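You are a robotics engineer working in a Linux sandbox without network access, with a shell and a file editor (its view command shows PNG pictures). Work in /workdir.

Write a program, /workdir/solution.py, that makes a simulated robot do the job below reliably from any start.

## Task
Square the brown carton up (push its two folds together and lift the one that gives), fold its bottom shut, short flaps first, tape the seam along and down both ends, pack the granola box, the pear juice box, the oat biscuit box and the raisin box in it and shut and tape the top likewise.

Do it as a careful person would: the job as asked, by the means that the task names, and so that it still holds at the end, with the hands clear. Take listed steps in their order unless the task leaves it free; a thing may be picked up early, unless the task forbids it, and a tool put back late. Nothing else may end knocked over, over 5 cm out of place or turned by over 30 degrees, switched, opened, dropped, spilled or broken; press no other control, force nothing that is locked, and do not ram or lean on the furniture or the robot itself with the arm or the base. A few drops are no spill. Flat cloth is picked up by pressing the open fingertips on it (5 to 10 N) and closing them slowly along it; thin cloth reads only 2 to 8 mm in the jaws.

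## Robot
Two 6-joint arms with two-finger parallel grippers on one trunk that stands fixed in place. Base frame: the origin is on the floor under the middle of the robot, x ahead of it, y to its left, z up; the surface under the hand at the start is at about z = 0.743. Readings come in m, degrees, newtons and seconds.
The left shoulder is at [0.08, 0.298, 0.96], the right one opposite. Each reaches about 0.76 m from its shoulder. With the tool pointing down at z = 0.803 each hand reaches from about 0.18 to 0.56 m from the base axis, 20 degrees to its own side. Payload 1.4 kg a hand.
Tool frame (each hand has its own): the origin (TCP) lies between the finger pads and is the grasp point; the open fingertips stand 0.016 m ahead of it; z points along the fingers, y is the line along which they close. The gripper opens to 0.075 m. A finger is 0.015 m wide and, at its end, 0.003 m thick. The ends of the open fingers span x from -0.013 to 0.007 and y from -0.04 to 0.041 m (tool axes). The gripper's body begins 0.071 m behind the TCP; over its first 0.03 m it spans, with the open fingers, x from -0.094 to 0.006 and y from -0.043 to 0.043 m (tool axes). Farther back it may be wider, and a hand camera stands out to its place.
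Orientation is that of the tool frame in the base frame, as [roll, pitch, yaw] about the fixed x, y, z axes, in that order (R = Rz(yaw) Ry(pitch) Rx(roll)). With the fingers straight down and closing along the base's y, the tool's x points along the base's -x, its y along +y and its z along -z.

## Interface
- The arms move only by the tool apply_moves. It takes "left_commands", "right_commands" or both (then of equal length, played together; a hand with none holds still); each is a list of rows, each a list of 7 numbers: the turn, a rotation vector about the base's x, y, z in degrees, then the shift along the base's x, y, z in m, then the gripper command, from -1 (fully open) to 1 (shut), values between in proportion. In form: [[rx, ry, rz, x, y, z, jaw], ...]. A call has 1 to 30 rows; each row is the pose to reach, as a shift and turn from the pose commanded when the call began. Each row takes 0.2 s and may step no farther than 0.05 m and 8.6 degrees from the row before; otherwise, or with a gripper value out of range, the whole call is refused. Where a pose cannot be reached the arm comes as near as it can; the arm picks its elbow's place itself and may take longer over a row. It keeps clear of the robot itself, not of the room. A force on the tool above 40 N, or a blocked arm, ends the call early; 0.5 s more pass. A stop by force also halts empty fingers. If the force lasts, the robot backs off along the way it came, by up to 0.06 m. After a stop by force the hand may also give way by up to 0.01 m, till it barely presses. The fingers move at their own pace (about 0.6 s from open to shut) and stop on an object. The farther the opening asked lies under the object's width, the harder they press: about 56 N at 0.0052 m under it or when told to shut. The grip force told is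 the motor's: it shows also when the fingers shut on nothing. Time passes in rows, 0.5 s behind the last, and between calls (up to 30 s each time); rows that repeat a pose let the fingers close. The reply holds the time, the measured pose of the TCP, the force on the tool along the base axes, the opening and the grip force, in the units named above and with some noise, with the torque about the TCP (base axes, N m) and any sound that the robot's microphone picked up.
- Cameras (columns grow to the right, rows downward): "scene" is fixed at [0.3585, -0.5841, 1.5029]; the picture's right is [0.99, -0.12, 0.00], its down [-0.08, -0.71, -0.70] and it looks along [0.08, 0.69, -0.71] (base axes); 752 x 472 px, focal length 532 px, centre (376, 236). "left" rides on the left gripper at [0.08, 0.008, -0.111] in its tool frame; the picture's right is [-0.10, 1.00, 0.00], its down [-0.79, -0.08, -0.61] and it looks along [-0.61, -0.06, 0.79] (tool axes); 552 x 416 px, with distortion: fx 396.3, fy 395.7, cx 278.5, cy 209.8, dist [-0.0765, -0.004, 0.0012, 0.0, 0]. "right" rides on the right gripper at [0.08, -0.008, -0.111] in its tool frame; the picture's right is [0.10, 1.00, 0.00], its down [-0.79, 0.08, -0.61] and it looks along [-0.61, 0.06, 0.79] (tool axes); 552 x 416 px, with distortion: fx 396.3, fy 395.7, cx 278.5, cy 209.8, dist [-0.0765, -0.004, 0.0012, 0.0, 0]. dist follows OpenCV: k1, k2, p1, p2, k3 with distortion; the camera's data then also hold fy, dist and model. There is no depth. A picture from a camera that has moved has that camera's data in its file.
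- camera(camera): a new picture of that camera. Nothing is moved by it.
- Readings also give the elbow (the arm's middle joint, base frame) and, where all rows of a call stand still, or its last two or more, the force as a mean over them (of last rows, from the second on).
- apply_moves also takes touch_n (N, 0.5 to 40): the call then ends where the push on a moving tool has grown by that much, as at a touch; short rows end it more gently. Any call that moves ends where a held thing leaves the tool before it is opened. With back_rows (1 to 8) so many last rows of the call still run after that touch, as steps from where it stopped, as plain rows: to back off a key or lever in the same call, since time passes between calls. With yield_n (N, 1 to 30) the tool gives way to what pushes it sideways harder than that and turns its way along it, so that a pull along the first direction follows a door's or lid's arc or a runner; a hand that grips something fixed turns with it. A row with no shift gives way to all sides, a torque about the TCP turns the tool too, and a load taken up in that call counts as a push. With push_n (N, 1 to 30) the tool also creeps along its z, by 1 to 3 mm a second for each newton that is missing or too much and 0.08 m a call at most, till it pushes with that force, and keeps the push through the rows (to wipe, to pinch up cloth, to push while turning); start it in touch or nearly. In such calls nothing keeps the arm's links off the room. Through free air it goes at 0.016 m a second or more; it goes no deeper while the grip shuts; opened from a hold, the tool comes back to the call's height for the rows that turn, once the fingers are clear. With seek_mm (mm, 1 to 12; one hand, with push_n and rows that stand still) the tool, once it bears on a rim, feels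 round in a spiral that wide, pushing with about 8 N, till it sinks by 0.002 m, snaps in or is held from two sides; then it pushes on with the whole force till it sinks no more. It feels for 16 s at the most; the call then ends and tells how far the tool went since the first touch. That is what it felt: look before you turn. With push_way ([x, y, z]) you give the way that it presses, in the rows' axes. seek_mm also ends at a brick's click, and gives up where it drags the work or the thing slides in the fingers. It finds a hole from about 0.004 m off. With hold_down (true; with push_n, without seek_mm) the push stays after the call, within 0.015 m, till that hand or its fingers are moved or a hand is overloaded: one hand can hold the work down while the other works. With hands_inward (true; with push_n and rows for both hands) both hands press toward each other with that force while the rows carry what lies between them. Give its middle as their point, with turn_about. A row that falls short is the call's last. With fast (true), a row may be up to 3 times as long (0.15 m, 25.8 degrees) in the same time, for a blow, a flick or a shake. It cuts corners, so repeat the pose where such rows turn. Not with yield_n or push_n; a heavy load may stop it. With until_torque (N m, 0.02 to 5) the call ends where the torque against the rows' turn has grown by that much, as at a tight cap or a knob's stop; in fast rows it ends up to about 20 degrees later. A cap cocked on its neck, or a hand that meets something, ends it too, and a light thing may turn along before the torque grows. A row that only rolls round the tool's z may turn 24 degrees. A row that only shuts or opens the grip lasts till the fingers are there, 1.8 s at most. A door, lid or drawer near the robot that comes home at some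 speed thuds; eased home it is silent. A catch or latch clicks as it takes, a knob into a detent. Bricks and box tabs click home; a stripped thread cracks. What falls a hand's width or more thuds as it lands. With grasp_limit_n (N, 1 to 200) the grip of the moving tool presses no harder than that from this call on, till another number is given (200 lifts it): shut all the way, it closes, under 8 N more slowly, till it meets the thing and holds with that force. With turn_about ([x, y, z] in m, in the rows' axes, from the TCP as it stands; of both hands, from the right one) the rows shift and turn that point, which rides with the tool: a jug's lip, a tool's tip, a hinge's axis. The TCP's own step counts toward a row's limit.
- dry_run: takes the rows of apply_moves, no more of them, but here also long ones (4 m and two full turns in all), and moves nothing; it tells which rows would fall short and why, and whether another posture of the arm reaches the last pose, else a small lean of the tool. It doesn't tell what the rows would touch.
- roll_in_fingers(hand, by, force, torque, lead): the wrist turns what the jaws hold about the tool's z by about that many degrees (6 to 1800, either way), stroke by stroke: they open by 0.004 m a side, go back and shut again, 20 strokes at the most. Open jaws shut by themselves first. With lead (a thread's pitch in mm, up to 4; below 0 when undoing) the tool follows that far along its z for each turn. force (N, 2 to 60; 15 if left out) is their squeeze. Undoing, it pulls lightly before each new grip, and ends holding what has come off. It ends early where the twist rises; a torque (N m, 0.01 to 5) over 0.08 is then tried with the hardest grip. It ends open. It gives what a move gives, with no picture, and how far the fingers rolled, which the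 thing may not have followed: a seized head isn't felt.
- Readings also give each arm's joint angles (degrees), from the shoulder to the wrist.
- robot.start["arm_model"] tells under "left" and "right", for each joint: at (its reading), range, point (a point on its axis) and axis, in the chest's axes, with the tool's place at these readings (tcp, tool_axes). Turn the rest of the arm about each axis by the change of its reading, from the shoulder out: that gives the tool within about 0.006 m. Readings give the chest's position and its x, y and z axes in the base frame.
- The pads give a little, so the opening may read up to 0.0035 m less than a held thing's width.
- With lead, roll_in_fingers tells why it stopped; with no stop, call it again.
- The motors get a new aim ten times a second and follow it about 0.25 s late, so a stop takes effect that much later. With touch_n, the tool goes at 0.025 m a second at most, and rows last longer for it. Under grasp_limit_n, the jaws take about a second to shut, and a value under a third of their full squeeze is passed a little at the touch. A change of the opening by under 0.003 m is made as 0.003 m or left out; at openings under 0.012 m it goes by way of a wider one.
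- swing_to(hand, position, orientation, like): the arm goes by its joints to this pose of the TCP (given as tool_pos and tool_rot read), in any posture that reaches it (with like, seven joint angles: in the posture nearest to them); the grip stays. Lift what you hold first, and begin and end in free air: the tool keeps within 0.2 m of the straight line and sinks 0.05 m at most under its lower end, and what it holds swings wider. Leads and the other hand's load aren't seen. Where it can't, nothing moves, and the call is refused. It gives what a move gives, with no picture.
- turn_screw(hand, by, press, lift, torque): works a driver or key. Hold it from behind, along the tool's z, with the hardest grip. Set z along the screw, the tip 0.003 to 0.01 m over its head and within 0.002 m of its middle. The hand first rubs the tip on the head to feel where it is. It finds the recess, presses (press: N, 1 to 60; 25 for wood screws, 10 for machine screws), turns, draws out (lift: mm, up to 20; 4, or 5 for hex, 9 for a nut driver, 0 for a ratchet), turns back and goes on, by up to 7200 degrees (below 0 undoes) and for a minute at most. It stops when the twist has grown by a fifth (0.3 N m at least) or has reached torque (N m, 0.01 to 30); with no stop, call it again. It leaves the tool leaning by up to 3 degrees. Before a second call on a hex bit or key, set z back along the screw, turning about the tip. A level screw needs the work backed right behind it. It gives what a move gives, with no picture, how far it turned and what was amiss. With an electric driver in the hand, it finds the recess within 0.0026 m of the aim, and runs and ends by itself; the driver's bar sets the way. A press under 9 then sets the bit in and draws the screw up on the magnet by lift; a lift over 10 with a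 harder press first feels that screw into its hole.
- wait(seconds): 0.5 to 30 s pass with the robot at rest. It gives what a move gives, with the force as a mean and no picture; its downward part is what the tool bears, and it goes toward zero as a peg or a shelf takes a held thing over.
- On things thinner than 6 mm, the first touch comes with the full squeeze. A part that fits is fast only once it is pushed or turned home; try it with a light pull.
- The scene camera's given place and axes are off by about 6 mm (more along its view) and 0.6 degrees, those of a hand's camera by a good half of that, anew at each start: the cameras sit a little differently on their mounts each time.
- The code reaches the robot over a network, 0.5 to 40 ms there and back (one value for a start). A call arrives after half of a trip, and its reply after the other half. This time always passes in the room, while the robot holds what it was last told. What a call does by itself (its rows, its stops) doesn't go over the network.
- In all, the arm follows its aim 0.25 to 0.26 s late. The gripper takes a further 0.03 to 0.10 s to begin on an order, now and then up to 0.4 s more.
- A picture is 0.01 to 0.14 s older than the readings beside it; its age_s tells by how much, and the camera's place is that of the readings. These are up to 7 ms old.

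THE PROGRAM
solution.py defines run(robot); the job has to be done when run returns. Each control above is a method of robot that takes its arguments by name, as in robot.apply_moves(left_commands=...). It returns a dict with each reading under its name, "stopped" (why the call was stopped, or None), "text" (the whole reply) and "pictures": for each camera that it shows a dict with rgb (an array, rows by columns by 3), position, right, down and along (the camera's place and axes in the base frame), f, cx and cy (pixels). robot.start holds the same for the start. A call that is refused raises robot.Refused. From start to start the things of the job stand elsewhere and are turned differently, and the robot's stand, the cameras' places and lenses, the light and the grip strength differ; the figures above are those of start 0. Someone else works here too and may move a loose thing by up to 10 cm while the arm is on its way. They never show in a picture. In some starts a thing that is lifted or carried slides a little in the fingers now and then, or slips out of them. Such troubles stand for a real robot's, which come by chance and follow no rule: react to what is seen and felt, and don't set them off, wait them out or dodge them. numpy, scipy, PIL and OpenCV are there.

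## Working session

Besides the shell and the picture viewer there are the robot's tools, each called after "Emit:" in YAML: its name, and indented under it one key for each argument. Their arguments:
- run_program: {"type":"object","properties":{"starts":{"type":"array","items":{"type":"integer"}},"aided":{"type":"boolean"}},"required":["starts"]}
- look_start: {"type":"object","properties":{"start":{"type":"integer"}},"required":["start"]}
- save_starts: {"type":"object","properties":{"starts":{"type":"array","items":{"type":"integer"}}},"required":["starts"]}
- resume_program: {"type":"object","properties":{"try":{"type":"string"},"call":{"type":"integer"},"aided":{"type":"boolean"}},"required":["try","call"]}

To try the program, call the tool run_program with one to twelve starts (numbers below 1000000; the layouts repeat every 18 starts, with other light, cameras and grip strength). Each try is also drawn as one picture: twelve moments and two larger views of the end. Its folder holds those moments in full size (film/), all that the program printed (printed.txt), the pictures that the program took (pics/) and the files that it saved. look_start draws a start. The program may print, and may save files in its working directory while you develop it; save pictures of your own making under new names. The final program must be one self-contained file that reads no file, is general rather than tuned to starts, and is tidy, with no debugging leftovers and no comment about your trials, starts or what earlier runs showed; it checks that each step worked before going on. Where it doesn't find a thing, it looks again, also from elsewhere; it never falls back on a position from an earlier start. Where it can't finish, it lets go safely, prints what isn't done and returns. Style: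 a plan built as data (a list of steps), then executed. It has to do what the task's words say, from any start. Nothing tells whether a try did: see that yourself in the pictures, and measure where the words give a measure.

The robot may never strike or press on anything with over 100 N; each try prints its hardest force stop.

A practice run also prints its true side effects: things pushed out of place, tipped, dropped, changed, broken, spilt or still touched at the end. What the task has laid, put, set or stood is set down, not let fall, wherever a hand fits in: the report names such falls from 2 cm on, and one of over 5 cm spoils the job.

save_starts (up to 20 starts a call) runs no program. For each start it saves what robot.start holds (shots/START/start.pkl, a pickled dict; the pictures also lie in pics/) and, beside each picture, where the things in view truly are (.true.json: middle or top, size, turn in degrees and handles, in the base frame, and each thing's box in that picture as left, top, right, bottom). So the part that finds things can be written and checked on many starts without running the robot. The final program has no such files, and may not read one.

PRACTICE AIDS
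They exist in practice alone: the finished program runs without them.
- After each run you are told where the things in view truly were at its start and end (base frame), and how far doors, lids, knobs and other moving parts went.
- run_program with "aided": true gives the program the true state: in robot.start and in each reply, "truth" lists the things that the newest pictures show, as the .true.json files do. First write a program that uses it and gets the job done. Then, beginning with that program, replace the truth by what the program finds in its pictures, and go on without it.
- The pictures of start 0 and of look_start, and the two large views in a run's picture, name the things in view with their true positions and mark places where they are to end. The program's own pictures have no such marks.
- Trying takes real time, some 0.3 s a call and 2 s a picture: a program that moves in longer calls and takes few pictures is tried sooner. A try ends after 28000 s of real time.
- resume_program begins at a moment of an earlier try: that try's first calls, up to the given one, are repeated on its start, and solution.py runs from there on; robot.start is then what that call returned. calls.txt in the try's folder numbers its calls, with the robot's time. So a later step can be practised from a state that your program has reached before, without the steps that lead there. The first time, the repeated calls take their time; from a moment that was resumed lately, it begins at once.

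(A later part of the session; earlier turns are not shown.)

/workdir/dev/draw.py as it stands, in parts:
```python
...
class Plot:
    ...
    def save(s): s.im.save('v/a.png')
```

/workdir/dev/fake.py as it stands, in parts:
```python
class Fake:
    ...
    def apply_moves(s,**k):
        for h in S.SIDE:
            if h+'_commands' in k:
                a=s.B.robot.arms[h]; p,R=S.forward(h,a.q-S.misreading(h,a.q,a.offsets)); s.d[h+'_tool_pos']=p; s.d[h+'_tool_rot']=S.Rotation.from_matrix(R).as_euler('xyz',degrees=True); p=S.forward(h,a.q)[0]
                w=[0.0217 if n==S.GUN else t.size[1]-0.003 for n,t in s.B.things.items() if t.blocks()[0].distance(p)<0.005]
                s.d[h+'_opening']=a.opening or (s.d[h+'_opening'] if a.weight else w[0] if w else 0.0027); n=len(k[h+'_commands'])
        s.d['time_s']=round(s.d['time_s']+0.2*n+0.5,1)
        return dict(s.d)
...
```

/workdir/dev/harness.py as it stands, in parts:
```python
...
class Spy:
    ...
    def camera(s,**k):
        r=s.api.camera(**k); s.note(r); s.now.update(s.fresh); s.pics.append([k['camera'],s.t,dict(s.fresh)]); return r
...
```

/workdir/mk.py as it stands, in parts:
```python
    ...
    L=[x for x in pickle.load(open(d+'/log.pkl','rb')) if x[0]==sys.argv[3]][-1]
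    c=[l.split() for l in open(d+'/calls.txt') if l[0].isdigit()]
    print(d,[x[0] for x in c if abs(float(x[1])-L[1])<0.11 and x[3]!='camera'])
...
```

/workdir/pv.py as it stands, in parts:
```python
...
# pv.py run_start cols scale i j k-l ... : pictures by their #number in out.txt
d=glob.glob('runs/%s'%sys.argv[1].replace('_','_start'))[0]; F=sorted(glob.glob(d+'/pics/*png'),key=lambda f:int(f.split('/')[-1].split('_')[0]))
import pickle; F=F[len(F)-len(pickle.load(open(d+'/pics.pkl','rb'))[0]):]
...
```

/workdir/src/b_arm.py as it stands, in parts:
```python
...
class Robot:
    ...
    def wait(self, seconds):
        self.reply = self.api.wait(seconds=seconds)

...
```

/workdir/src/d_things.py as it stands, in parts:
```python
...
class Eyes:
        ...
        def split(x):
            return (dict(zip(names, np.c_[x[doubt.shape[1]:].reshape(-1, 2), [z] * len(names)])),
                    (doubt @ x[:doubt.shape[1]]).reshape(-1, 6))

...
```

```bash
cd /workdir && cat src/b_arm.py
```

```text
# ---------------------------------------------------------------- the arms

SIDE = {'left': 1.0, 'right': -1.0}
OTHER = {'left': 'right', 'right': 'left'}
ARM_BASE = {hand: vec(0.06, 0.3 * side, 0.96) for hand, side in SIDE.items()}
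UPPER_ARM, FOREARM, FOREARM_BEND, WRIST = 0.264, 0.2523, 13.76, 0.074
WRIST_TO_TCP = vec(0.044, 0, 0.1665)
Q_MIN, Q_MAX = vec(-148, -88, 20, -88, -88, -118), vec(173, 118, 175, 88, 88, 118)
SWEEP = vec(8, 7, 6, 4, 3, 2) / 1000               # about how far the hand goes per degree of a joint
TRUED = vec(0, 32, 124, 24, 0, 0)                  # the posture in which the TCP lies where it is read
SAG = vec(0, 0.7, 0.4, 0, 0, 0)                    # how far the arm's weight takes the joints past their readings
STIFFNESS = vec(80, 80, 80, 10, 10, 10)            # N m per radian
FULL_OPENING = 0.075
TIP = vec(-0.003, 0, 0.016)                        # between the fingertips, in the tool frame
CAMERA = vec(0.08, 0, -0.111)
TRUNK = Block(vec(0.045, 0, 0.766), np.eye(3), vec(0.232, 0.866, 0.222))
MAST = Block(vec(-0.028, 0, 1.2), np.eye(3), vec(0.065, 0.06, 0.8))


def joint_places(hand, q):
    """Shoulder, elbow, both wrist joints and the tool's axes for joint angles q."""
    azimuth, lift, bend, flex, yaw, roll = np.moveaxis(q, -1, 0)
    pitch = lift + bend + flex
    pitches = vec(90, lift, lift + bend - FOREARM_BEND, pitch)[..., None]
    links = (sin(pitches) * direction(azimuth)[..., None, :] + cos(pitches) * UP)
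    places = ARM_BASE[hand] + np.cumsum(links * [[0.02], [UPPER_ARM], [FOREARM], [WRIST]], axis=-2)
    return *np.moveaxis(places, -2, 0), Rz(azimuth) @ Ry(pitch) @ Rx(yaw) @ Rz(roll)


def forward(hand, q):
    *_, knuckle, R = joint_places(hand, q)
    return knuckle + R @ WRIST_TO_TCP, R


def inverse(hand, p, R):
    """Joint angles for a tool pose, and by how much the arm could stretch farther."""
    c = p - R @ WRIST_TO_TCP - ARM_BASE[hand]
    azimuth = heading(c)
    M = Rz(-azimuth) @ R
    yaw = -np.degrees(np.arcsin(np.clip(M[..., 1, 2], -1, 1)))
    pitch = (angle_of(M[..., 2, 2], M[..., 0, 2]) + 30) % 360 - 30
    out, up = norm(c * LEVEL) - 0.02 - WRIST * sin(pitch), c[..., 2] - WRIST * cos(pitch)
    span = np.hypot(out, up)
    bend = np.degrees(np.arccos(np.clip((span ** 2 - UPPER_ARM ** 2 - FOREARM ** 2) / (2 * UPPER_ARM * FOREARM), -1, 1)))
    shoulder = angle_of(up, out) - angle_of(UPPER_ARM + FOREARM * cos(bend), FOREARM * sin(bend))
    elbow = bend + FOREARM_BEND
    q = vec(azimuth, shoulder, elbow, pitch - shoulder - elbow, yaw, angle_of(M[..., 1, 1], M[..., 1, 0]))
    return q, UPPER_ARM + FOREARM - span


def truing(offsets):
    """The shift with which the robot makes up for the offsets of an arm's joints."""
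    return np.subtract(*forward('left', np.array([TRUED - offsets, TRUED]))[0])


def misreading(hand, q, offsets):
    """By how much real joint angles q exceed those that are read; an outstretched arm cannot make all of the shift."""
    p, R = forward(hand, q)
    change = 100 * (inverse(hand, p + truing(offsets) / 100, R)[0] - q)
    return offsets + change / np.maximum(np.abs(change).max(axis=-1, keepdims=True) / 12, 1)


def really(hand, read, offsets):
    """The real joint angles, from those that are read."""
    q = read
    for _ in range(6):
        q = read + misreading(hand, q, offsets)
    return q


def lean_for(hand, q, force, point):
    """How far the soft joints must be aimed past q to exert a force at a point of the tool."""
    shoulder, elbow, wrist, knuckle, R = joint_places(hand, q)
    at = knuckle + R @ (WRIST_TO_TCP + point)
    across = Rz(q[0])[:, 1]
    axes = np.array([UP, across, across, across, R @ Rz(-q[5])[:, 0], R[:, 2]])
    places = np.array([ARM_BASE[hand], shoulder, elbow, wrist, knuckle, knuckle])
    return np.degrees(np.cross(axes, at - places) @ force / STIFFNESS)


def friction(q):
    """The degrees by which each joint trails; the shoulder trails more as the arm reaches out."""
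    return vec(0.35, 0.88 + 0.95 * sin(q[1]), 0.95, 0.75, 0.6, 0.5)


def hand_balls(opening):
    """Balls that cover the hand and its camera: x, y, z in the tool frame, radius, and leeway for touching."""
    half = opening / 2
    paired = np.array([(-0.003, half + 0.001, 0.009, 0.007, 0.03), (-0.010, half + 0.003, -0.012, 0.012, 0.014),
                       (-0.020, 0.7 * half + 0.008, -0.038, 0.020, 0.007),
                       (-0.016, 0.021, -0.082, 0.024, 0), (-0.071, 0.021, -0.086, 0.024, 0)])
    single = [(-0.044, 0, -0.125, 0.036, 0), (0.082, 0, -0.122, 0.027, 0), (0.03, 0, -0.13, 0.014, 0)]
    return np.vstack([paired, paired * (1, -1, 1, 1, 1), single])


@dataclass
class Aim:
    """Where a point of the tool is to be, how the tool is turned and what force it exerts there."""
    p: np.ndarray
    R: np.ndarray
    force: np.ndarray = field(default_factory=ZERO.copy)
    point: np.ndarray = field(default_factory=TIP.copy)

    @property
    def tcp(self):
        return self.p - self.R @ self.point

    def __getitem__(self, index):
        return replace(self, p=self.p[index] if self.p.ndim > 1 else self.p,
                       R=self.R[index] if self.R.ndim > 2 else self.R)

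    def shifted(self, by, force=ZERO):
        return replace(self, p=self.p + by, force=force)

    def toward(self, goal, share):
        start = self.tcp + self.R @ goal.point
        return Aim(start + (goal.p - start) * share, from_rotvec(to_rotvec(goal.R @ self.R.T) * share) @ self.R,
                   self.force + (goal.force - self.force) * share, goal.point)

    def rows_to(self, goal, step, turn):
        shift, angle = norm(goal.p - self.tcp - self.R @ goal.point), norm(to_rotvec(goal.R @ self.R.T))
        return max(1, math.ceil(max(shift / step, angle / turn, norm(goal.force - self.force) / 4) - 1e-6))


class Arm:
    """What is known of one arm: its aim, its last command and what it carries."""

    def __init__(self, hand):
        self.hand = hand
        self.opening = FULL_OPENING
        self.offsets = np.zeros(6)                 # of the joints, from their readings
        self.adrift = False                        # whether the robot may hold another command than the one known here
        self.aim = self.q = self.command = self.drag = self.trim = None
        self.weight = self.weight_at = self.load_balls = None
        self.carry()

    def start_from(self, p, R):
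        self.q = really(self.hand, inverse(self.hand, p, R)[0], self.offsets)
        self.aim, self.drag, self.trim = self.aim_at(self.q), np.zeros(6), np.zeros(6)

    def carry(self, weight=0.0, weight_at=ZERO, balls=()):
        self.weight, self.weight_at, self.load_balls = weight, weight_at, np.reshape(balls, (-1, 5))

    def balls(self, q, opening=None):
        """Centres, radii and leeways of the balls that cover the hand, its load and, last, the arm's links."""
        tool = np.vstack([hand_balls(self.opening if opening is None else opening), self.load_balls])
        shoulder, elbow, wrist, knuckle, R = joint_places(self.hand, q)
        motor = knuckle - 0.068 * (R @ Rz(-q[..., 5]))[..., 0]
        links = [motor, knuckle, *(wrist + (elbow - wrist) * k for k in (0, 0.25, 0.5, 0.75, 1)),
                 *(elbow + (shoulder - elbow) * k for k in (0.3, 0.6))]
        on_tool = knuckle[..., None, :] + (tool[:, :3] + WRIST_TO_TCP) @ np.swapaxes(R, -1, -2)
        return (np.concatenate([on_tool, np.stack(links, axis=-2)], axis=-2),
                np.r_[tool[:, 3], 0.04, 0.04, 0.045, 0.04, 0.04, 0.052, 0.07, 0.045, 0.045], np.r_[tool[:, 4], np.zeros(9)])

    def joints(self, aim):
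        """Joint angles for an aim, and how many degrees they stay inside their range."""
        q, stretch = inverse(self.hand, aim.tcp, aim.R)
        read = q - misreading(self.hand, q, self.offsets)
        return q, np.minimum(np.minimum(read - Q_MIN, Q_MAX - read).min(axis=-1), 600 * stretch)

    def aim_at(self, q):
        return Aim(*forward(self.hand, q), point=ZERO)

    def solve(self, aim):
        """Joint angles for an aim; at the end of the arm's reach the tool may lean a little."""
        def miss(angles):
            got = self.aim_at(angles)
            return np.r_[(got.p + got.R @ aim.point - aim.p) / 0.004, to_rotvec(got.R @ aim.R.T) / 15]

        q, slack = self.joints(aim)
        if slack < 2:
            error = misreading(self.hand, q, self.offsets) * (1, 1, 0, 1, 1, 1)
            low, high = Q_MIN + error + vec(2, 2, 12, 2, 2, 2), Q_MAX + error - 2
            q = optimize.least_squares(miss, np.clip(q, low + 0.01, high - 0.01), bounds=(low, high), max_nfev=20).x
            if norm(miss(q)) > 1:
                raise Failed(f'the {self.hand} hand cannot reach {aim.p.round(3)}')
        return q

    def commands(self, path, joints):
        """Poses to command so that the soft, sticky joints follow a path of aims."""
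        result = []
        read = joints - misreading(self.hand, np.array(joints), self.offsets)
        for aim, q, motors, ahead in zip(path, joints, read, joints[1:] + joints[-1:]):
            self.drag = np.clip(self.drag + 6 * (q - self.q), -friction(q), friction(q))
            self.aim, self.q = aim, q
            lean = lean_for(self.hand, q, aim.force, aim.point) + lean_for(self.hand, q, self.weight * UP, self.weight_at)
            lead = (ahead - q) * (0, 0, 0, 0.6, 0.6, 0.6)
            target = np.clip(motors + self.drag + self.trim + lean + lead, Q_MIN + 1, Q_MAX - 1)
            result.append(Aim(*forward(self.hand, target), point=ZERO))
        return result


class Robot:
    """Moves both arms along lines, with forces, and round obstacles."""

    def __init__(self, api):
        self.api = api
        self.reply = api.start
        self.heard = self.told = ''
        self.daring = 0.0                          # how much of the usual room to spare is done without
        self.berth = 0.0                           # how much more room the trunk is given once it has been in the way
        self.random = np.random.default_rng(0)
        self.arms = {hand: Arm(hand) for hand in SIDE}
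        for hand, arm in self.arms.items():
            arm.command = Aim(*self.reading(hand), point=ZERO)
            arm.start_from(*self.reading(hand))

    def reading(self, hand):
        R = Rotation.from_euler('xyz', self.reply[hand + '_tool_rot'], degrees=True).as_matrix()
        return vec(*self.reply[hand + '_tool_pos']), R

    def posture(self, hand):
        """The joint angles that an arm has got to."""
        return really(hand, inverse(hand, *self.reading(hand))[0], self.arms[hand].offsets)

    def place(self, hand):
        """Where the aimed point of a tool has got to."""
        p, R = forward(hand, self.posture(hand))
        return p + R @ self.aim(hand).point

    def aim(self, hand):
        return self.arms[hand].aim

    def opening(self, hand):
        return self.reply[hand + '_opening']

    def picture(self, camera):
        return self.api.camera(camera=camera)['pictures'][camera]

    def play(self, paths, rest=1, **options):
        """Follow one aim a row with each hand in paths."""
        count = max(map(len, paths.values())) + rest
        paths = {hand: path + path[-1:] * (count - len(path)) for hand, path in paths.items()}
        joints = {hand: [self.arms[hand].solve(aim) for aim in path] for hand, path in paths.items()}
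        ahead = {hand: self.arms[hand].commands(paths[hand], joints[hand]) for hand in paths}
        self.stay(*[hand for hand in paths if self.arms[hand].adrift])
        for _ in range(count + 2):
            marks, rows = {hand: [self.arms[hand].command] + ahead[hand] for hand in paths}, {hand: [] for hand in paths}
            for i in range(max(map(len, ahead.values()))):
                parts = max(m[i].rows_to(m[i + 1], 0.048, 8.4) for m in marks.values())
                for hand, m in marks.items():
                    rows[hand] += [m[i].toward(m[i + 1], (k + 1) / parts) for k in range(parts)]
            played = self.send({hand: rows[hand][:30] for hand in paths}, options)
            ahead = {hand: rows[hand][played:] for hand in paths}
            if not any(ahead.values()):
                return
        self.halt('they do not get on')

    def send(self, rows, options):
        """One call to the robot; gives how many rows were played.

        It does no harm where a call ends because a row falls a little short or a flap slips from between the jaws.
        """
        call = {}
        for hand, poses in rows.items():
            origin, jaw = self.arms[hand].command, 1 - 2 * self.arms[hand].opening / FULL_OPENING
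            call[hand + '_commands'] = [np.r_[to_rotvec(pose.R @ origin.R.T), pose.p - origin.p, jaw].tolist() for pose in poses]
        self.reply = self.api.apply_moves(**call, **options)
        self.told, stopped = self.reply['text'], self.reply['stopped']
        self.heard += ''.join(line for line in self.told.splitlines() if 'heard' in line)
        slipped = re.search(r'row (\d+) \((\w+) hand\): the held thing left', stopped or '')
        short = re.search(r'out of reach.*?row (\d+).*?short by ([\d.]+) m', self.told)
        played = int((slipped or short)[1]) if slipped or short else max(map(len, rows.values()))
        for hand in rows:
            self.arms[hand].command = Aim(*self.reading(hand), point=ZERO) if stopped else rows[hand][played - 1]
        if stopped and (not slipped or self.arms[slipped[2]].weight) or short and float(short[2]) > 0.035:
            self.halt(stopped or 'a pose is out of reach')
        self.stay(*[hand for hand in SIDE if slipped or f'{hand} hand out of reach' in self.told])
        return played

    def halt(self, why):
        self.berth += 0.006 * ("robot's body" in self.told)
        for hand, arm in self.arms.items():
            arm.start_from(*self.reading(hand))
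            self.stay(hand)
        raise Failed(f'the arms have stopped: {why}')

    def stay(self, *hands):
        """Make the measured pose the commanded one; the robot refuses that while an arm is hemmed in."""
        for hand in hands:
            arm, pose = self.arms[hand], Aim(*self.reading(hand), point=ZERO)
            try:
                self.reply = self.api.swing_to(hand=hand, position=self.reply[hand + '_tool_pos'],
                                               orientation=self.reply[hand + '_tool_rot'])
                arm.command, arm.adrift = pose, False
            except self.api.Refused:
                arm.adrift = True

    def astray(self, hand):
        """Whether a hand in free air is farther from its command than the soft joints allow."""
        arm, (p, R) = self.arms[hand], self.reading(hand)
        return norm(p - arm.command.p) > 0.03 + 0.006 * arm.weight or norm(to_rotvec(R @ arm.command.R.T)) > 8 + arm.weight

    def move(self, step=0.035, turn=7.0, rest=1, touch=None, **routes):
        """Go on straight lines through one aim or a list of aims per hand; the hands keep in step."""
        routes = {hand: [self.aim(hand)] + (r if isinstance(r, list) else [r]) for hand, r in routes.items()}
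        legs = max(map(len, routes.values()))
        routes = {hand: r + r[-1:] * (legs - len(r)) for hand, r in routes.items()}
        paths = {hand: [] for hand in routes}
        for i in range(legs - 1):
            count = max(r[i].rows_to(r[i + 1], step, turn) for r in routes.values())
            for hand, r in routes.items():
                paths[hand] += [r[i].toward(r[i + 1], (k + 1) / count) for k in range(count)]
        self.play(paths, rest, **{'touch_n': touch} if touch else {})

    def follow(self, stages, **pace):
        """Move through a list of stages, each with one aim per hand."""
        self.move(**pace, **{hand: [stage[hand] for stage in stages] for hand in stages[0]})

    def grip(self, limit=200, **openings):
        for hand, opening in openings.items():
            self.arms[hand].opening = opening
        self.play({hand: [self.aim(hand)] for hand in openings}, rest=3, grasp_limit_n=limit)

    def wait(self, seconds):
        self.reply = self.api.wait(seconds=seconds)

    def stiffen(self, *hands, gain=0.6):
        """From now on, make up for part of what the joints miss of their aim."""
        for hand in hands:
            arm, most = self.arms[hand], vec(2, 2, 2, 6, 6, 3)
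            miss = arm.q - self.posture(hand)
            arm.trim = np.clip(arm.trim + gain * miss * (miss * arm.drag > 0), -most, most)
            arm.drag = np.clip(arm.drag + 4 * miss, -friction(arm.q), friction(arm.q))

    def relax(self, *hands):
        for hand in hands:
            self.arms[hand].trim = np.zeros(6)

    def settle(self, *hands):
        """Bring tools that hang in free air right to their aims."""
        self.stiffen(*hands, gain=0.9)
        self.play({hand: [self.aim(hand)] for hand in hands})

    def apart(self, left, right):
        """The least distance between the arms, for joint angles of both."""
        (a, a_radii, _), (b, b_radii, _) = self.arms['left'].balls(left), self.arms['right'].balls(right)
        return np.min(norm(a[..., None, :] - b[..., None, :, :]) - b_radii - a_radii[:, None], axis=(-1, -2))

    def room(self, hand, q, obstacles, other=None, opening=None, touching=False):
        """An arm's least distance from the obstacles, the robot's body and the other arm at angles `other`."""
        centres, radii, leeway = self.arms[hand].balls(q, opening)
        foot = Block(ARM_BASE[hand] - 0.03 * UP, np.eye(3), vec(0.13, 0.13, 0.16))
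        misread = 0.65 * np.maximum(truing(self.arms[hand].offsets) * EX, 0)
        body = [Block(part.centre + misread, part.R, part.size + 2 * self.berth) for part in (TRUNK, MAST)]
        gaps = [block.distance(centres) - radii + leeway * (touching and block.touchable) for block in [*body, *obstacles]]
        gap = np.minimum(np.min(gaps, axis=(0, -1)), (foot.distance(centres) - radii)[..., :-6].min(axis=-1))
        return gap if other is None else np.minimum(gap, self.apart(**{hand: q, OTHER[hand]: other}) - 0.01)

    def comfort(self, hand, stages, opening=None):
        """How much room and reach candidates have to spare; a stage is (aims, obstacles[, the other arm's angles])."""
        solved = [self.arms[hand].joints(stage[0]) for stage in stages]
        spare = np.atleast_1d(0.002 * np.min(np.broadcast_arrays(*[slack for _, slack in solved]), axis=0))
        for (q, _), (_, *around) in zip(solved, stages):
            fit = spare > -self.daring
            q = np.broadcast_to(q, (len(spare), 6))[fit]
            spare[fit] = np.minimum(spare[fit], self.room(hand, q, *around, opening=opening, touching=True))
        return spare + self.daring

    def route(self, hand, goal, obstacles, other, clearance=0.025):
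        """Joint angles that lead to the goal with room to spare, by way of up to two corners."""
        start = self.arms[hand].q
        at_start, at_goal = self.room(hand, np.array([start, goal]), obstacles, other) - 0.003

        def clear(a, b):
            q = np.linspace(a, b, int(norm((b - a) * SWEEP) / 0.015) + 2)
            needed = np.minimum(at_start + 0.1 * norm((q - start) * SWEEP), at_goal + 0.1 * norm((q - goal) * SWEEP))
            return np.all(self.room(hand, q, obstacles, other) >= np.minimum(needed, clearance))

        if clear(start, goal):
            return [start, goal]
        scatter = self.random.normal(0, (0.6, 0.6, 0.7, 1, 1, 1), (1200, 6)) * np.linspace(8, 70, 1200)[:, None]
        corners = np.clip(start + (goal - start) * self.random.uniform(size=(1200, 1)) + scatter,
                          Q_MIN + (50, 30, 18, 4, 4, 4), Q_MAX - (80, 20, 14, 4, 4, 4))
        from_start, from_goal = [], [goal]
        for q in corners[self.room(hand, corners, obstacles, other) > clearance]:
            if clear(start, q):
                from_start.append(q)
                for corner in from_goal[:8]:
                    if clear(q, corner):
                        return [start, q, corner, goal]
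            elif clear(q, goal):
                from_goal.append(q)
                for corner in from_start[:8]:
                    if clear(corner, q):
                        return [start, corner, q, goal]
        if clearance < np.clip(min(at_start, at_goal), 0, 0.01):
            raise Failed(f'the {hand} arm finds no free way')
        return self.route(hand, goal, obstacles, other, clearance - 0.01)

    def travel(self, obstacles, opening=None, pace=1.0, **goals):
        """Go to aims through free air: both hands at once where they stay apart, else one after the other."""
        ends, ways = {hand: arm.q for hand, arm in self.arms.items()}, {}
        solved = {hand: self.arms[hand].solve(goal) for hand, goal in goals.items()}
        for hand in sorted(goals, key=lambda hand: self.apart(**{**ends, hand: solved[hand]}) < 0.02):
            arm = self.arms[hand]
            final = arm.opening if opening is None else opening
            arm.opening, ends[hand] = max(arm.opening, final), solved[hand]
            corners = self.route(hand, ends[hand], obstacles, ends[OTHER[hand]])
            arm.opening = final
            counts = np.ceil(np.max(np.abs(np.diff(corners, axis=0)) / (5, 6, 7, 7, 7, 8), axis=1) / pace).astype(int)
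            ways[hand] = np.vstack([np.linspace(a, b, n, endpoint=False) for a, b, n in zip(corners, corners[1:], counts)]
                                   + [ends[hand]])
        self.relax(*goals)
        rows = np.arange(max(map(len, ways.values())))
        at_once = len(ways) < 2 or self.apart(**{h: q[np.minimum(rows, len(q) - 1)] for h, q in ways.items()}).min() > 0.04
        paths = {hand: [self.arms[hand].aim_at(q) for q in way[1:-1]] + [goals[hand]] for hand, way in ways.items()}
        for group in [paths] if at_once else [{hand: path} for hand, path in paths.items()]:
            self.play(group)
        for hand in filter(self.astray, goals):
            self.stay(hand)
            self.play({hand: [goals[hand]]})
```

```bash
cd /workdir && cat > pf.py <<'E'
import sys,glob
from PIL import Image,ImageDraw
# pf.py run_start cols scale c1 c2-c3 ... : pictures of a final-build run by CALL number
d='runs/%s'%sys.argv[1].replace('_','_start'); F=sorted(glob.glob(d+'/pics/*png'),key=lambda f:int(f.split('/')[-1].split('_')[0]))[3:]
C=[l.split() for l in open(d+'/calls.txt')]; C=[c for c in C if c[3]=='camera']
W={i for a in sys.argv[4:] for i in range(int(a.split('-')[0]),int(a.split('-')[-1])+1)}
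I=[(c,f) for c,f in zip(C,F) if int(c[0]) in W]; c=int(sys.argv[2]); s=float(sys.argv[3]); w,h=int(552*s),int(416*s)
M=Image.new('RGB',(w*c,h*-(-len(I)//c)))
for k,(call,f) in enumerate(I):
    im=Image.open(f).convert('RGB')
    if im.width>552: im=im.crop((63,0,689,472))
    im=im.resize((w,h),Image.LANCZOS).point(lambda x:255*(x/255)**.8); ImageDraw.Draw(im).text((2,2),'call %s %ss %s'%(call[0],call[1],f.split('/')[-1]),fill='cyan'); M.paste(im,(k%c*w,k//c*h))
M.save('v/a.png')
E
python3 pf.py 158_271 4 0.7 478-502 508-513
cat > solution.py <<'E'
def run(robot):
    s = robot.start
    print({k: s[k] for k in s if k.startswith('left')})
E
```

```text
(no output)
```

View /workdir/v/a.png

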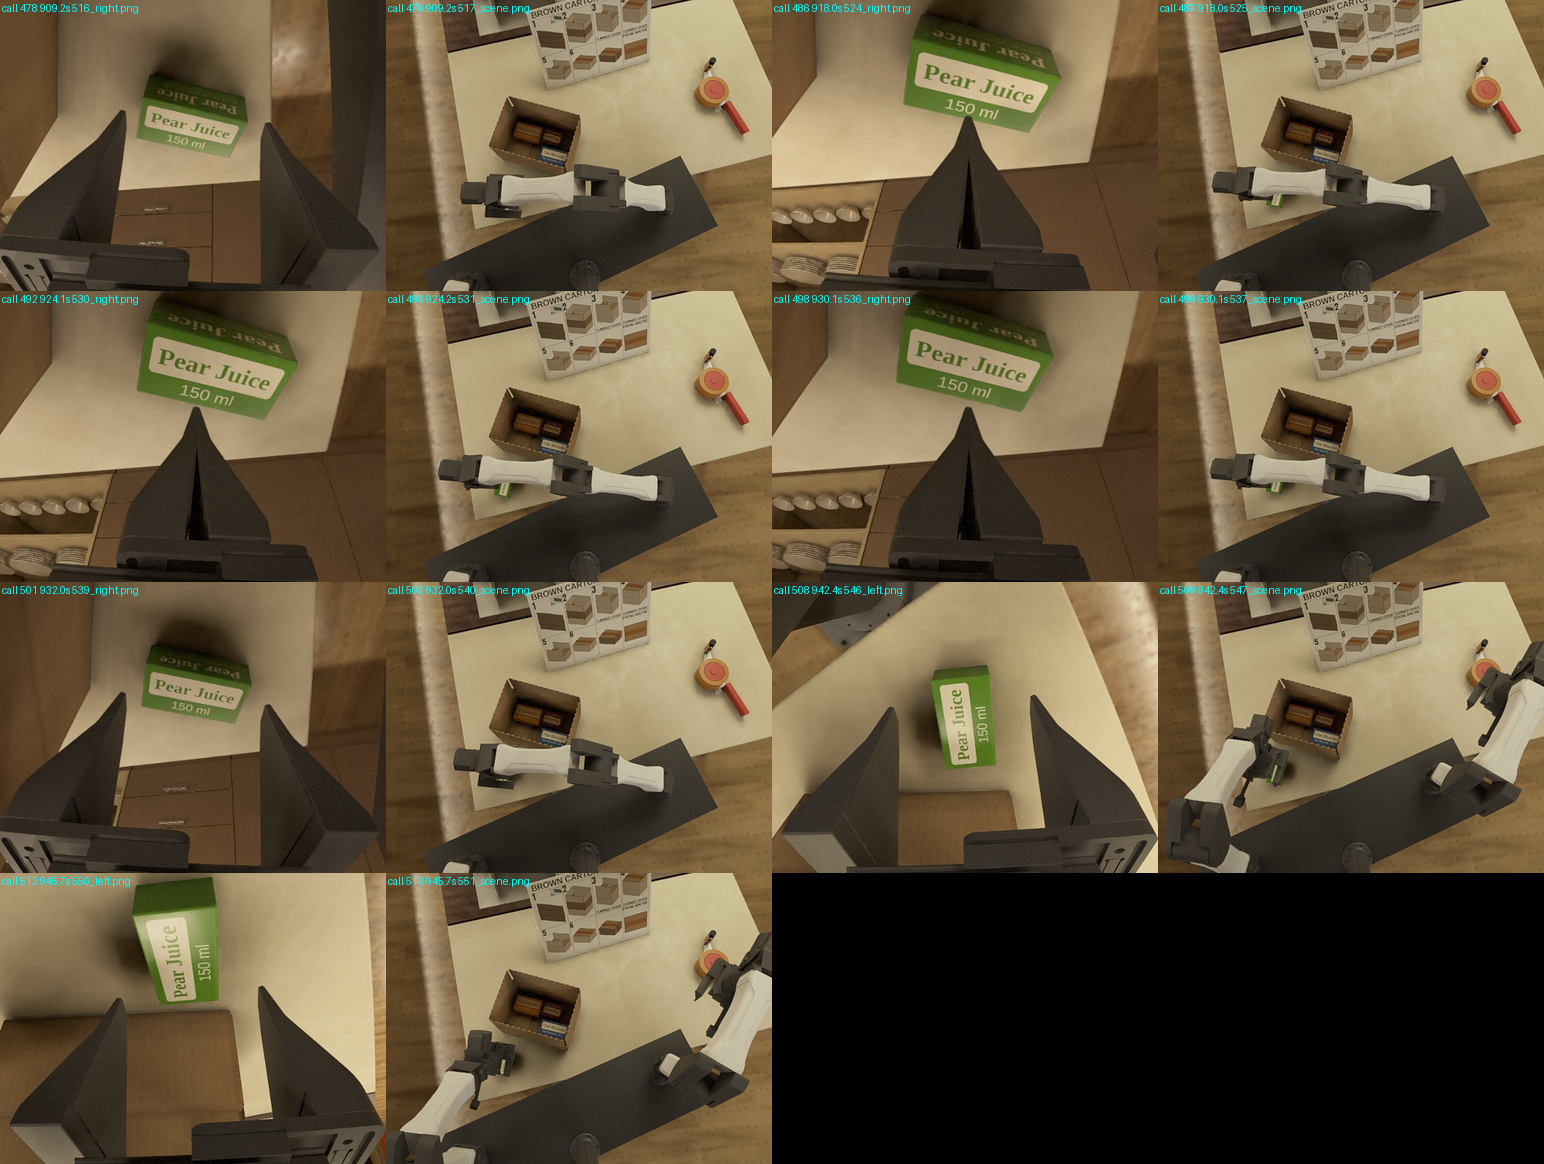

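Emit:
resume_program:
  try: "158_start271"
  call: 476

```text
start 271: the program ran to its end; ended at 903 s after 0 calls; force stops 1, the hardest at 40 N; side effects: none; picture: runs/159_start271/film.png
truly, at the start (base frame, m): brown carton middle [0.386, -0.292, 0.746], turned -124.0 degrees; granola box middle [0.249, -0.106, 0.763], turned 20.0 degrees; brown carton inside top [0.349, -0.267, 0.833], turned -124.0 degrees; pear juice box middle [0.316, 0.097, 0.763], turned 77.0 degrees; oat biscuit box middle [0.469, -0.095, 0.76], turned 1.0 degrees; raisin box middle [0.493, 0.137, 0.757], turned 176.0 degrees; brown carton back bottom flap middle [0.213, -0.381, 0.756], turned to 0.0 degrees (shut 90.0, open 0.0); brown carton front bottom flap middle [0.308, -0.24, 0.746], turned to 0.0 degrees (shut 90.0, open 0.0); brown carton left bottom flap middle [0.331, -0.213, 0.753], turned to 0.0 degrees (shut 90.0, open 0.0); brown carton back wall middle [0.291, -0.433, 0.756], turned to 178.0 degrees (shut 90.0, open 0.0); brown carton left wall middle [0.406, -0.263, 0.753], turned to 2.0 degrees (shut 90.0, open 0.0); brown carton back top flap middle [0.369, -0.486, 0.756], turned to 0.0 degrees (shut 90.0, open 0.0); brown carton front top flap middle [0.464, -0.345, 0.746], turned to 0.0 degrees (shut 90.0, open 0.0); brown carton left top flap middle [0.48, -0.313, 0.753], turned to 0.0 degrees (shut 90.0, open 0.0); leaflet middle [0.676, -0.353, 0.877], turned -96.0 degrees; red tape gun middle [0.291, -0.7, 0.774], turned 2.0 degrees
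truly, at the end (base frame, m): brown carton middle [0.472, -0.086, 0.797], turned -130.0 degrees; granola box middle [0.463, -0.004, 0.77], turned -128.0 degrees; brown carton inside top [0.405, -0.03, 0.753], turned -130.0 degrees; pear juice box middle [0.277, 0.152, 0.763], turned 145.0 degrees; oat biscuit box middle [0.344, -0.054, 0.768], turned -128.0 degrees; raisin box middle [0.414, -0.078, 0.764], turned 48.0 degrees; brown carton right top flap middle [0.329, -0.124, 0.888], turned to 1.4 degrees (shut 90.0, open 0.0); brown carton back top flap middle [0.339, 0.024, 0.893], turned to 0.5 degrees (shut 90.0, open 0.0); brown carton right wall middle [0.327, -0.124, 0.798], turned to 90.0 degrees (shut 90.0, open 0.0); brown carton front top flap middle [0.472, -0.086, 0.891], turned to 0.6 degrees (shut 90.0, open 0.0); brown carton back wall middle [0.338, 0.025, 0.799], turned to 90.0 degrees (shut 90.0, open 0.0); brown carton left top flap middle [0.483, 0.062, 0.888], turned to 0.6 degrees (shut 90.0, open 0.0); brown carton right bottom flap middle [0.354, -0.091, 0.751], turned to 89.7 degrees (shut 90.0, open 0.0); brown carton back bottom flap middle [0.371, -0.002, 0.747], turned to 89.4 degrees (shut 90.0, open 0.0); brown carton left wall middle [0.483, 0.063, 0.798], turned to 90.0 degrees (shut 90.0, open 0.0); brown carton front bottom flap middle [0.438, -0.058, 0.747], turned to 90.0 degrees (shut 90.0, open 0.0)
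truly, parts that move: brown carton back bottom flap turns from 90 (shut) to 0 (open) degrees: 0 at the start, -8.3 to 90.3 on the way, 89.4 at the end; brown carton front bottom flap turns from 90 (shut) to 0 (open) degrees: 0 at the start, 0 to 90.3 on the way, 90 at the end; brown carton left bottom flap turns from 90 (shut) to 0 (open) degrees: 0 at the start, -0.4 to 106.8 on the way, 89.7 at the end; brown carton back wall turns from 90 (shut) to 0 (open) degrees: 178 at the start, 45 to 178 on the way, 90 at the end; brown carton left wall turns from 90 (shut) to 0 (open) degrees: 2 at the start, 2 to 135 on the way, 90 at the end; brown carton back top flap turns from 90 (shut) to 0 (open) degrees: 0 at the start, -2.1 to 8.9 on the way, 0.5 at the end; brown carton front top flap turns from 90 (shut) to 0 (open) degrees: 0 at the start, -7.9 to 10.3 on the way, 0.6 at the end; brown carton left top flap turns from 90 (shut) to 0 (open) degrees: 0 at the start, -0.1 to 3.7 on the way, 0.6 at the end
{'left_tool_pos': [0.2117, 0.1529, 1.0942], 'left_tool_rot': [180.0, 19.8, 135.7], 'left_wrist_force': [1.7, -0.7, 3.0], 'left_torque': [-0.02, 0.02, 0.02], 'left_opening': 0.0749, 'left_grip_force': 0.0, 'left_joint angles': [44.0, -15.4, 0.0, 90.6, 85.0, 89.9, -0.3], 'left_elbow': [0.0241, 0.335, 1.2141]}
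```

```bash
cd /workdir && cat > solution.py <<'E'
def run(robot):
    s = robot.start
    print({k: s[k] for k in s if k.startswith('right')})
E
```

```text
(no output)
```

Emit:
resume_program:
  try: "158_start271"
  call: 484

```text
start 271: the program ran to its end; ended at 917 s after 0 calls; force stops 0; side effects: bp juice is still touched; picture: runs/160_start271/film.png
truly, at the start (base frame, m): brown carton middle [0.386, -0.292, 0.746], turned -124.0 degrees; granola box middle [0.249, -0.106, 0.763], turned 20.0 degrees; brown carton inside top [0.349, -0.267, 0.833], turned -124.0 degrees; pear juice box middle [0.316, 0.097, 0.763], turned 77.0 degrees; oat biscuit box middle [0.469, -0.095, 0.76], turned 1.0 degrees; raisin box middle [0.493, 0.137, 0.757], turned 176.0 degrees; brown carton back bottom flap middle [0.213, -0.381, 0.756], turned to 0.0 degrees (shut 90.0, open 0.0); brown carton front bottom flap middle [0.308, -0.24, 0.746], turned to 0.0 degrees (shut 90.0, open 0.0); brown carton left bottom flap middle [0.331, -0.213, 0.753], turned to 0.0 degrees (shut 90.0, open 0.0); brown carton back wall middle [0.291, -0.433, 0.756], turned to 178.0 degrees (shut 90.0, open 0.0); brown carton left wall middle [0.406, -0.263, 0.753], turned to 2.0 degrees (shut 90.0, open 0.0); brown carton back top flap middle [0.369, -0.486, 0.756], turned to 0.0 degrees (shut 90.0, open 0.0); brown carton front top flap middle [0.464, -0.345, 0.746], turned to 0.0 degrees (shut 90.0, open 0.0); brown carton left top flap middle [0.48, -0.313, 0.753], turned to 0.0 degrees (shut 90.0, open 0.0); leaflet middle [0.676, -0.353, 0.877], turned -96.0 degrees; red tape gun middle [0.291, -0.7, 0.774], turned 2.0 degrees
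truly, at the end (base frame, m): brown carton middle [0.472, -0.086, 0.797], turned -130.0 degrees; granola box middle [0.463, -0.004, 0.77], turned -128.0 degrees; brown carton inside top [0.405, -0.03, 0.753], turned -130.0 degrees; pear juice box middle [0.294, 0.151, 0.762], turned 145.0 degrees; oat biscuit box middle [0.344, -0.054, 0.768], turned -128.0 degrees; raisin box middle [0.414, -0.078, 0.764], turned 48.0 degrees; brown carton back wall middle [0.338, 0.025, 0.799], turned to 90.0 degrees (shut 90.0, open 0.0); brown carton back top flap middle [0.339, 0.024, 0.893], turned to 0.5 degrees (shut 90.0, open 0.0); brown carton back bottom flap middle [0.371, -0.002, 0.747], turned to 89.4 degrees (shut 90.0, open 0.0); brown carton left bottom flap middle [0.455, 0.03, 0.751], turned to 89.7 degrees (shut 90.0, open 0.0); brown carton left wall middle [0.483, 0.063, 0.798], turned to 90.0 degrees (shut 90.0, open 0.0); brown carton left top flap middle [0.483, 0.062, 0.888], turned to 0.6 degrees (shut 90.0, open 0.0); brown carton right bottom flap middle [0.354, -0.091, 0.751], turned to 89.7 degrees (shut 90.0, open 0.0); brown carton front bottom flap middle [0.438, -0.058, 0.747], turned to 90.0 degrees (shut 90.0, open 0.0); brown carton right wall middle [0.327, -0.124, 0.798], turned to 90.0 degrees (shut 90.0, open 0.0); brown carton right top flap middle [0.329, -0.124, 0.888], turned to 1.4 degrees (shut 90.0, open 0.0)
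truly, parts that move: brown carton back bottom flap turns from 90 (shut) to 0 (open) degrees: 0 at the start, 0 to 89.4 on the way, 89.4 at the end; brown carton front bottom flap turns from 90 (shut) to 0 (open) degrees: 0 at the start, 0 to 90 on the way, 90 at the end; brown carton left bottom flap turns from 90 (shut) to 0 (open) degrees: 0 at the start, 0 to 89.7 on the way, 89.7 at the end; brown carton back wall turns from 90 (shut) to 0 (open) degrees: 178 at the start, 90 to 178 on the way, 90 at the end; brown carton left wall turns from 90 (shut) to 0 (open) degrees: 2 at the start, 2 to 90 on the way, 90 at the end; brown carton back top flap turns from 90 (shut) to 0 (open) degrees: 0 at the start, 0 to 0.5 on the way, 0.5 at the end; brown carton front top flap turns from 90 (shut) to 0 (open) degrees: 0 at the start, 0 to 0.6 on the way, 0.6 at the end; brown carton left top flap turns from 90 (shut) to 0 (open) degrees: 0 at the start, 0 to 0.6 on the way, 0.6 at the end
{'right_tool_pos': [0.2926, 0.1631, 0.8026], 'right_tool_rot': [-179.3, 12.2, -112.4], 'right_wrist_force': [-5.8, -5.4, 6.6], 'right_torque': [-0.06, 0.05, -0.02], 'right_opening': 0.0, 'right_grip_force': 44.8, 'right_joint angles': [63.6, 64.9, 0.0, 44.6, 58.3, 89.9, -3.9], 'right_elbow': [0.1751, -0.0681, 1.072], "right joints allow a turn about the tool's z of": [120.0, -110.0]}
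```

Emit:
resume_program:
  try: "158_start271"
  call: 490

```text
start 271: the program ran to its end; ended at 923 s after 0 calls; force stops 0; side effects: bp juice is still touched; picture: runs/161_start271/film.png
truly, at the start (base frame, m): brown carton middle [0.386, -0.292, 0.746], turned -124.0 degrees; granola box middle [0.249, -0.106, 0.763], turned 20.0 degrees; brown carton inside top [0.349, -0.267, 0.833], turned -124.0 degrees; pear juice box middle [0.316, 0.097, 0.763], turned 77.0 degrees; oat biscuit box middle [0.469, -0.095, 0.76], turned 1.0 degrees; raisin box middle [0.493, 0.137, 0.757], turned 176.0 degrees; brown carton back bottom flap middle [0.213, -0.381, 0.756], turned to 0.0 degrees (shut 90.0, open 0.0); brown carton front bottom flap middle [0.308, -0.24, 0.746], turned to 0.0 degrees (shut 90.0, open 0.0); brown carton left bottom flap middle [0.331, -0.213, 0.753], turned to 0.0 degrees (shut 90.0, open 0.0); brown carton back wall middle [0.291, -0.433, 0.756], turned to 178.0 degrees (shut 90.0, open 0.0); brown carton left wall middle [0.406, -0.263, 0.753], turned to 2.0 degrees (shut 90.0, open 0.0); brown carton back top flap middle [0.369, -0.486, 0.756], turned to 0.0 degrees (shut 90.0, open 0.0); brown carton front top flap middle [0.464, -0.345, 0.746], turned to 0.0 degrees (shut 90.0, open 0.0); brown carton left top flap middle [0.48, -0.313, 0.753], turned to 0.0 degrees (shut 90.0, open 0.0); leaflet middle [0.676, -0.353, 0.877], turned -96.0 degrees; red tape gun middle [0.291, -0.7, 0.774], turned 2.0 degrees
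truly, at the end (base frame, m): brown carton middle [0.472, -0.086, 0.797], turned -130.0 degrees; granola box middle [0.463, -0.004, 0.77], turned -128.0 degrees; brown carton inside top [0.405, -0.03, 0.753], turned -130.0 degrees; pear juice box middle [0.298, 0.15, 0.761], turned 145.0 degrees; oat biscuit box middle [0.344, -0.054, 0.768], turned -128.0 degrees; raisin box middle [0.414, -0.078, 0.764], turned 48.0 degrees; brown carton back wall middle [0.338, 0.025, 0.799], turned to 90.0 degrees (shut 90.0, open 0.0); brown carton back top flap middle [0.339, 0.024, 0.893], turned to 0.5 degrees (shut 90.0, open 0.0); brown carton back bottom flap middle [0.371, -0.002, 0.747], turned to 89.4 degrees (shut 90.0, open 0.0); brown carton left bottom flap middle [0.455, 0.03, 0.751], turned to 89.7 degrees (shut 90.0, open 0.0); brown carton left wall middle [0.483, 0.063, 0.798], turned to 90.0 degrees (shut 90.0, open 0.0); brown carton left top flap middle [0.483, 0.062, 0.888], turned to 0.6 degrees (shut 90.0, open 0.0); brown carton right bottom flap middle [0.354, -0.091, 0.751], turned to 89.7 degrees (shut 90.0, open 0.0); brown carton front bottom flap middle [0.438, -0.058, 0.747], turned to 90.0 degrees (shut 90.0, open 0.0); brown carton right wall middle [0.327, -0.124, 0.798], turned to 90.0 degrees (shut 90.0, open 0.0); brown carton right top flap middle [0.329, -0.124, 0.888], turned to 1.4 degrees (shut 90.0, open 0.0)
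truly, parts that move: brown carton back bottom flap turns from 90 (shut) to 0 (open) degrees: 0 at the start, 0 to 89.4 on the way, 89.4 at the end; brown carton front bottom flap turns from 90 (shut) to 0 (open) degrees: 0 at the start, 0 to 90 on the way, 90 at the end; brown carton left bottom flap turns from 90 (shut) to 0 (open) degrees: 0 at the start, 0 to 89.7 on the way, 89.7 at the end; brown carton back wall turns from 90 (shut) to 0 (open) degrees: 178 at the start, 90 to 178 on the way, 90 at the end; brown carton left wall turns from 90 (shut) to 0 (open) degrees: 2 at the start, 2 to 90 on the way, 90 at the end; brown carton back top flap turns from 90 (shut) to 0 (open) degrees: 0 at the start, 0 to 0.5 on the way, 0.5 at the end; brown carton front top flap turns from 90 (shut) to 0 (open) degrees: 0 at the start, 0 to 0 on the way, 0 at the end; brown carton left top flap turns from 90 (shut) to 0 (open) degrees: 0 at the start, 0 to 0.6 on the way, 0.6 at the end
{'right_tool_pos': [0.2988, 0.1623, 0.8016], 'right_tool_rot': [-179.5, 11.5, -112.6], 'right_wrist_force': [-7.0, -6.1, 8.2], 'right_torque': [-0.07, 0.1, -0.03], 'right_opening': 0.0, 'right_grip_force': 44.8, 'right_joint angles': [62.9, 67.4, 0.0, 40.0, 61.2, 89.6, -4.4], 'right_elbow': [0.1801, -0.0651, 1.062], "right joints allow a turn about the tool's z of": [120.0, -110.0]}
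```

```bash
cd /workdir && cat > solution.py <<'E'
def run(robot):
    s = robot.start
    print({k: s[k] for k in s if k.startswith('left')}, s['text'][:300])
E
```

```text
(no output)
```

Emit:
resume_program:
  try: "158_start271"
  call: 514

```text
start 271: the program ran to its end; ended at 950 s after 0 calls; force stops 0; side effects: bp juice broken; picture: runs/162_start271/film.png
truly, at the start (base frame, m): brown carton middle [0.386, -0.292, 0.746], turned -124.0 degrees; granola box middle [0.249, -0.106, 0.763], turned 20.0 degrees; brown carton inside top [0.349, -0.267, 0.833], turned -124.0 degrees; pear juice box middle [0.316, 0.097, 0.763], turned 77.0 degrees; oat biscuit box middle [0.469, -0.095, 0.76], turned 1.0 degrees; raisin box middle [0.493, 0.137, 0.757], turned 176.0 degrees; brown carton back bottom flap middle [0.213, -0.381, 0.756], turned to 0.0 degrees (shut 90.0, open 0.0); brown carton front bottom flap middle [0.308, -0.24, 0.746], turned to 0.0 degrees (shut 90.0, open 0.0); brown carton left bottom flap middle [0.331, -0.213, 0.753], turned to 0.0 degrees (shut 90.0, open 0.0); brown carton back wall middle [0.291, -0.433, 0.756], turned to 178.0 degrees (shut 90.0, open 0.0); brown carton left wall middle [0.406, -0.263, 0.753], turned to 2.0 degrees (shut 90.0, open 0.0); brown carton back top flap middle [0.369, -0.486, 0.756], turned to 0.0 degrees (shut 90.0, open 0.0); brown carton front top flap middle [0.464, -0.345, 0.746], turned to 0.0 degrees (shut 90.0, open 0.0); brown carton left top flap middle [0.48, -0.313, 0.753], turned to 0.0 degrees (shut 90.0, open 0.0); leaflet middle [0.676, -0.353, 0.877], turned -96.0 degrees; red tape gun middle [0.291, -0.7, 0.774], turned 2.0 degrees
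truly, at the end (base frame, m): brown carton middle [0.472, -0.086, 0.797], turned -130.0 degrees; granola box middle [0.463, -0.004, 0.77], turned -128.0 degrees; brown carton inside top [0.405, -0.03, 0.753], turned -130.0 degrees; pear juice box middle [0.31, 0.147, 0.76], turned 144.0 degrees; oat biscuit box middle [0.344, -0.054, 0.768], turned -128.0 degrees; raisin box middle [0.414, -0.078, 0.764], turned 48.0 degrees; brown carton back wall middle [0.338, 0.025, 0.799], turned to 90.0 degrees (shut 90.0, open 0.0); brown carton back bottom flap middle [0.371, -0.002, 0.747], turned to 89.4 degrees (shut 90.0, open 0.0); brown carton back top flap middle [0.339, 0.024, 0.893], turned to 0.5 degrees (shut 90.0, open 0.0); brown carton left bottom flap middle [0.455, 0.03, 0.751], turned to 89.7 degrees (shut 90.0, open 0.0); brown carton left wall middle [0.483, 0.063, 0.798], turned to 90.0 degrees (shut 90.0, open 0.0); brown carton left top flap middle [0.483, 0.062, 0.888], turned to 0.6 degrees (shut 90.0, open 0.0); brown carton right bottom flap middle [0.354, -0.091, 0.751], turned to 89.7 degrees (shut 90.0, open 0.0); brown carton front bottom flap middle [0.438, -0.058, 0.747], turned to 90.0 degrees (shut 90.0, open 0.0); brown carton right wall middle [0.327, -0.124, 0.798], turned to 90.0 degrees (shut 90.0, open 0.0); brown carton right top flap middle [0.329, -0.124, 0.888], turned to 1.4 degrees (shut 90.0, open 0.0)
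truly, parts that move: brown carton back bottom flap turns from 90 (shut) to 0 (open) degrees: 0 at the start, 0 to 89.4 on the way, 89.4 at the end; brown carton front bottom flap turns from 90 (shut) to 0 (open) degrees: 0 at the start, 0 to 90 on the way, 90 at the end; brown carton left bottom flap turns from 90 (shut) to 0 (open) degrees: 0 at the start, 0 to 89.7 on the way, 89.7 at the end; brown carton back wall turns from 90 (shut) to 0 (open) degrees: 178 at the start, 90 to 178 on the way, 90 at the end; brown carton left wall turns from 90 (shut) to 0 (open) degrees: 2 at the start, 2 to 90 on the way, 90 at the end; brown carton back top flap turns from 90 (shut) to 0 (open) degrees: 0 at the start, 0 to 0.5 on the way, 0.5 at the end; brown carton front top flap turns from 90 (shut) to 0 (open) degrees: 0 at the start, 0 to 0.6 on the way, 0.6 at the end; brown carton left top flap turns from 90 (shut) to 0 (open) degrees: 0 at the start, 0 to 0.6 on the way, 0.6 at the end
{'left_tool_pos': [0.2929, 0.1524, 0.7753], 'left_tool_rot': [-179.4, 23.0, 145.2], 'left_wrist_force': [0.1, 0.5, 2.8], 'left_torque': [0.04, 0.07, -0.02], 'left_opening': 0.0749, 'left_grip_force': 0.0, 'left_joint angles': [31.7, 12.0, 0.0, 145.9, -0.8, 88.2, -2.8], 'left_elbow': [0.1241, 0.261, 1.2181], "left joints allow a turn about the tool's z of": [100.0, -10.0]} time_s: 949.6
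left_tool_pos: [0.2929, 0.1524, 0.7753]
left_tool_rot: [-179.4, 23.0, 145.2]
left_wrist_force: [0.1, 0.5, 2.8]
left_torque: [0.04, 0.07, -0.02]
left_opening: 0.0749
left_grip_force: 0.0
left_joint angles: [31.7, 12.0, 0.0, 145.9, -0.8, 88.2, -2.8]
left_elbow: [0.1241, 0.261, 1.2181]
ri
```

```bash
cd /workdir; cat > solution.py <<'E'
import numpy as np
def run(robot):
    def mv(d, n=3, jaw=1, rest=1, **k):
        r = robot.apply_moves(right_commands=[[0,0,0,*(np.array(d)*min(1,(i+1)/n)),jaw] for i in range(n+rest)], **k)
        print('  ', d, r['time_s'], r['right_tool_pos'], r['right_wrist_force'], r['right_grip_force'], r['stopped'], [l for l in r['text'].splitlines() if 'heard' in l])
    def tr(t):
        r = robot.camera(camera='right')
        print(t, [x for x in r['truth'] if 'pear' in str(x)])
    tr('pressed')
    mv([0,0,.03]); tr('lifted')
    mv([0,0,-.03],8); tr('pressed')
    robot.wait(seconds=10); tr('waited')
    mv([0,0,.03]); tr('lifted')
E
```

```text
(no output)
```

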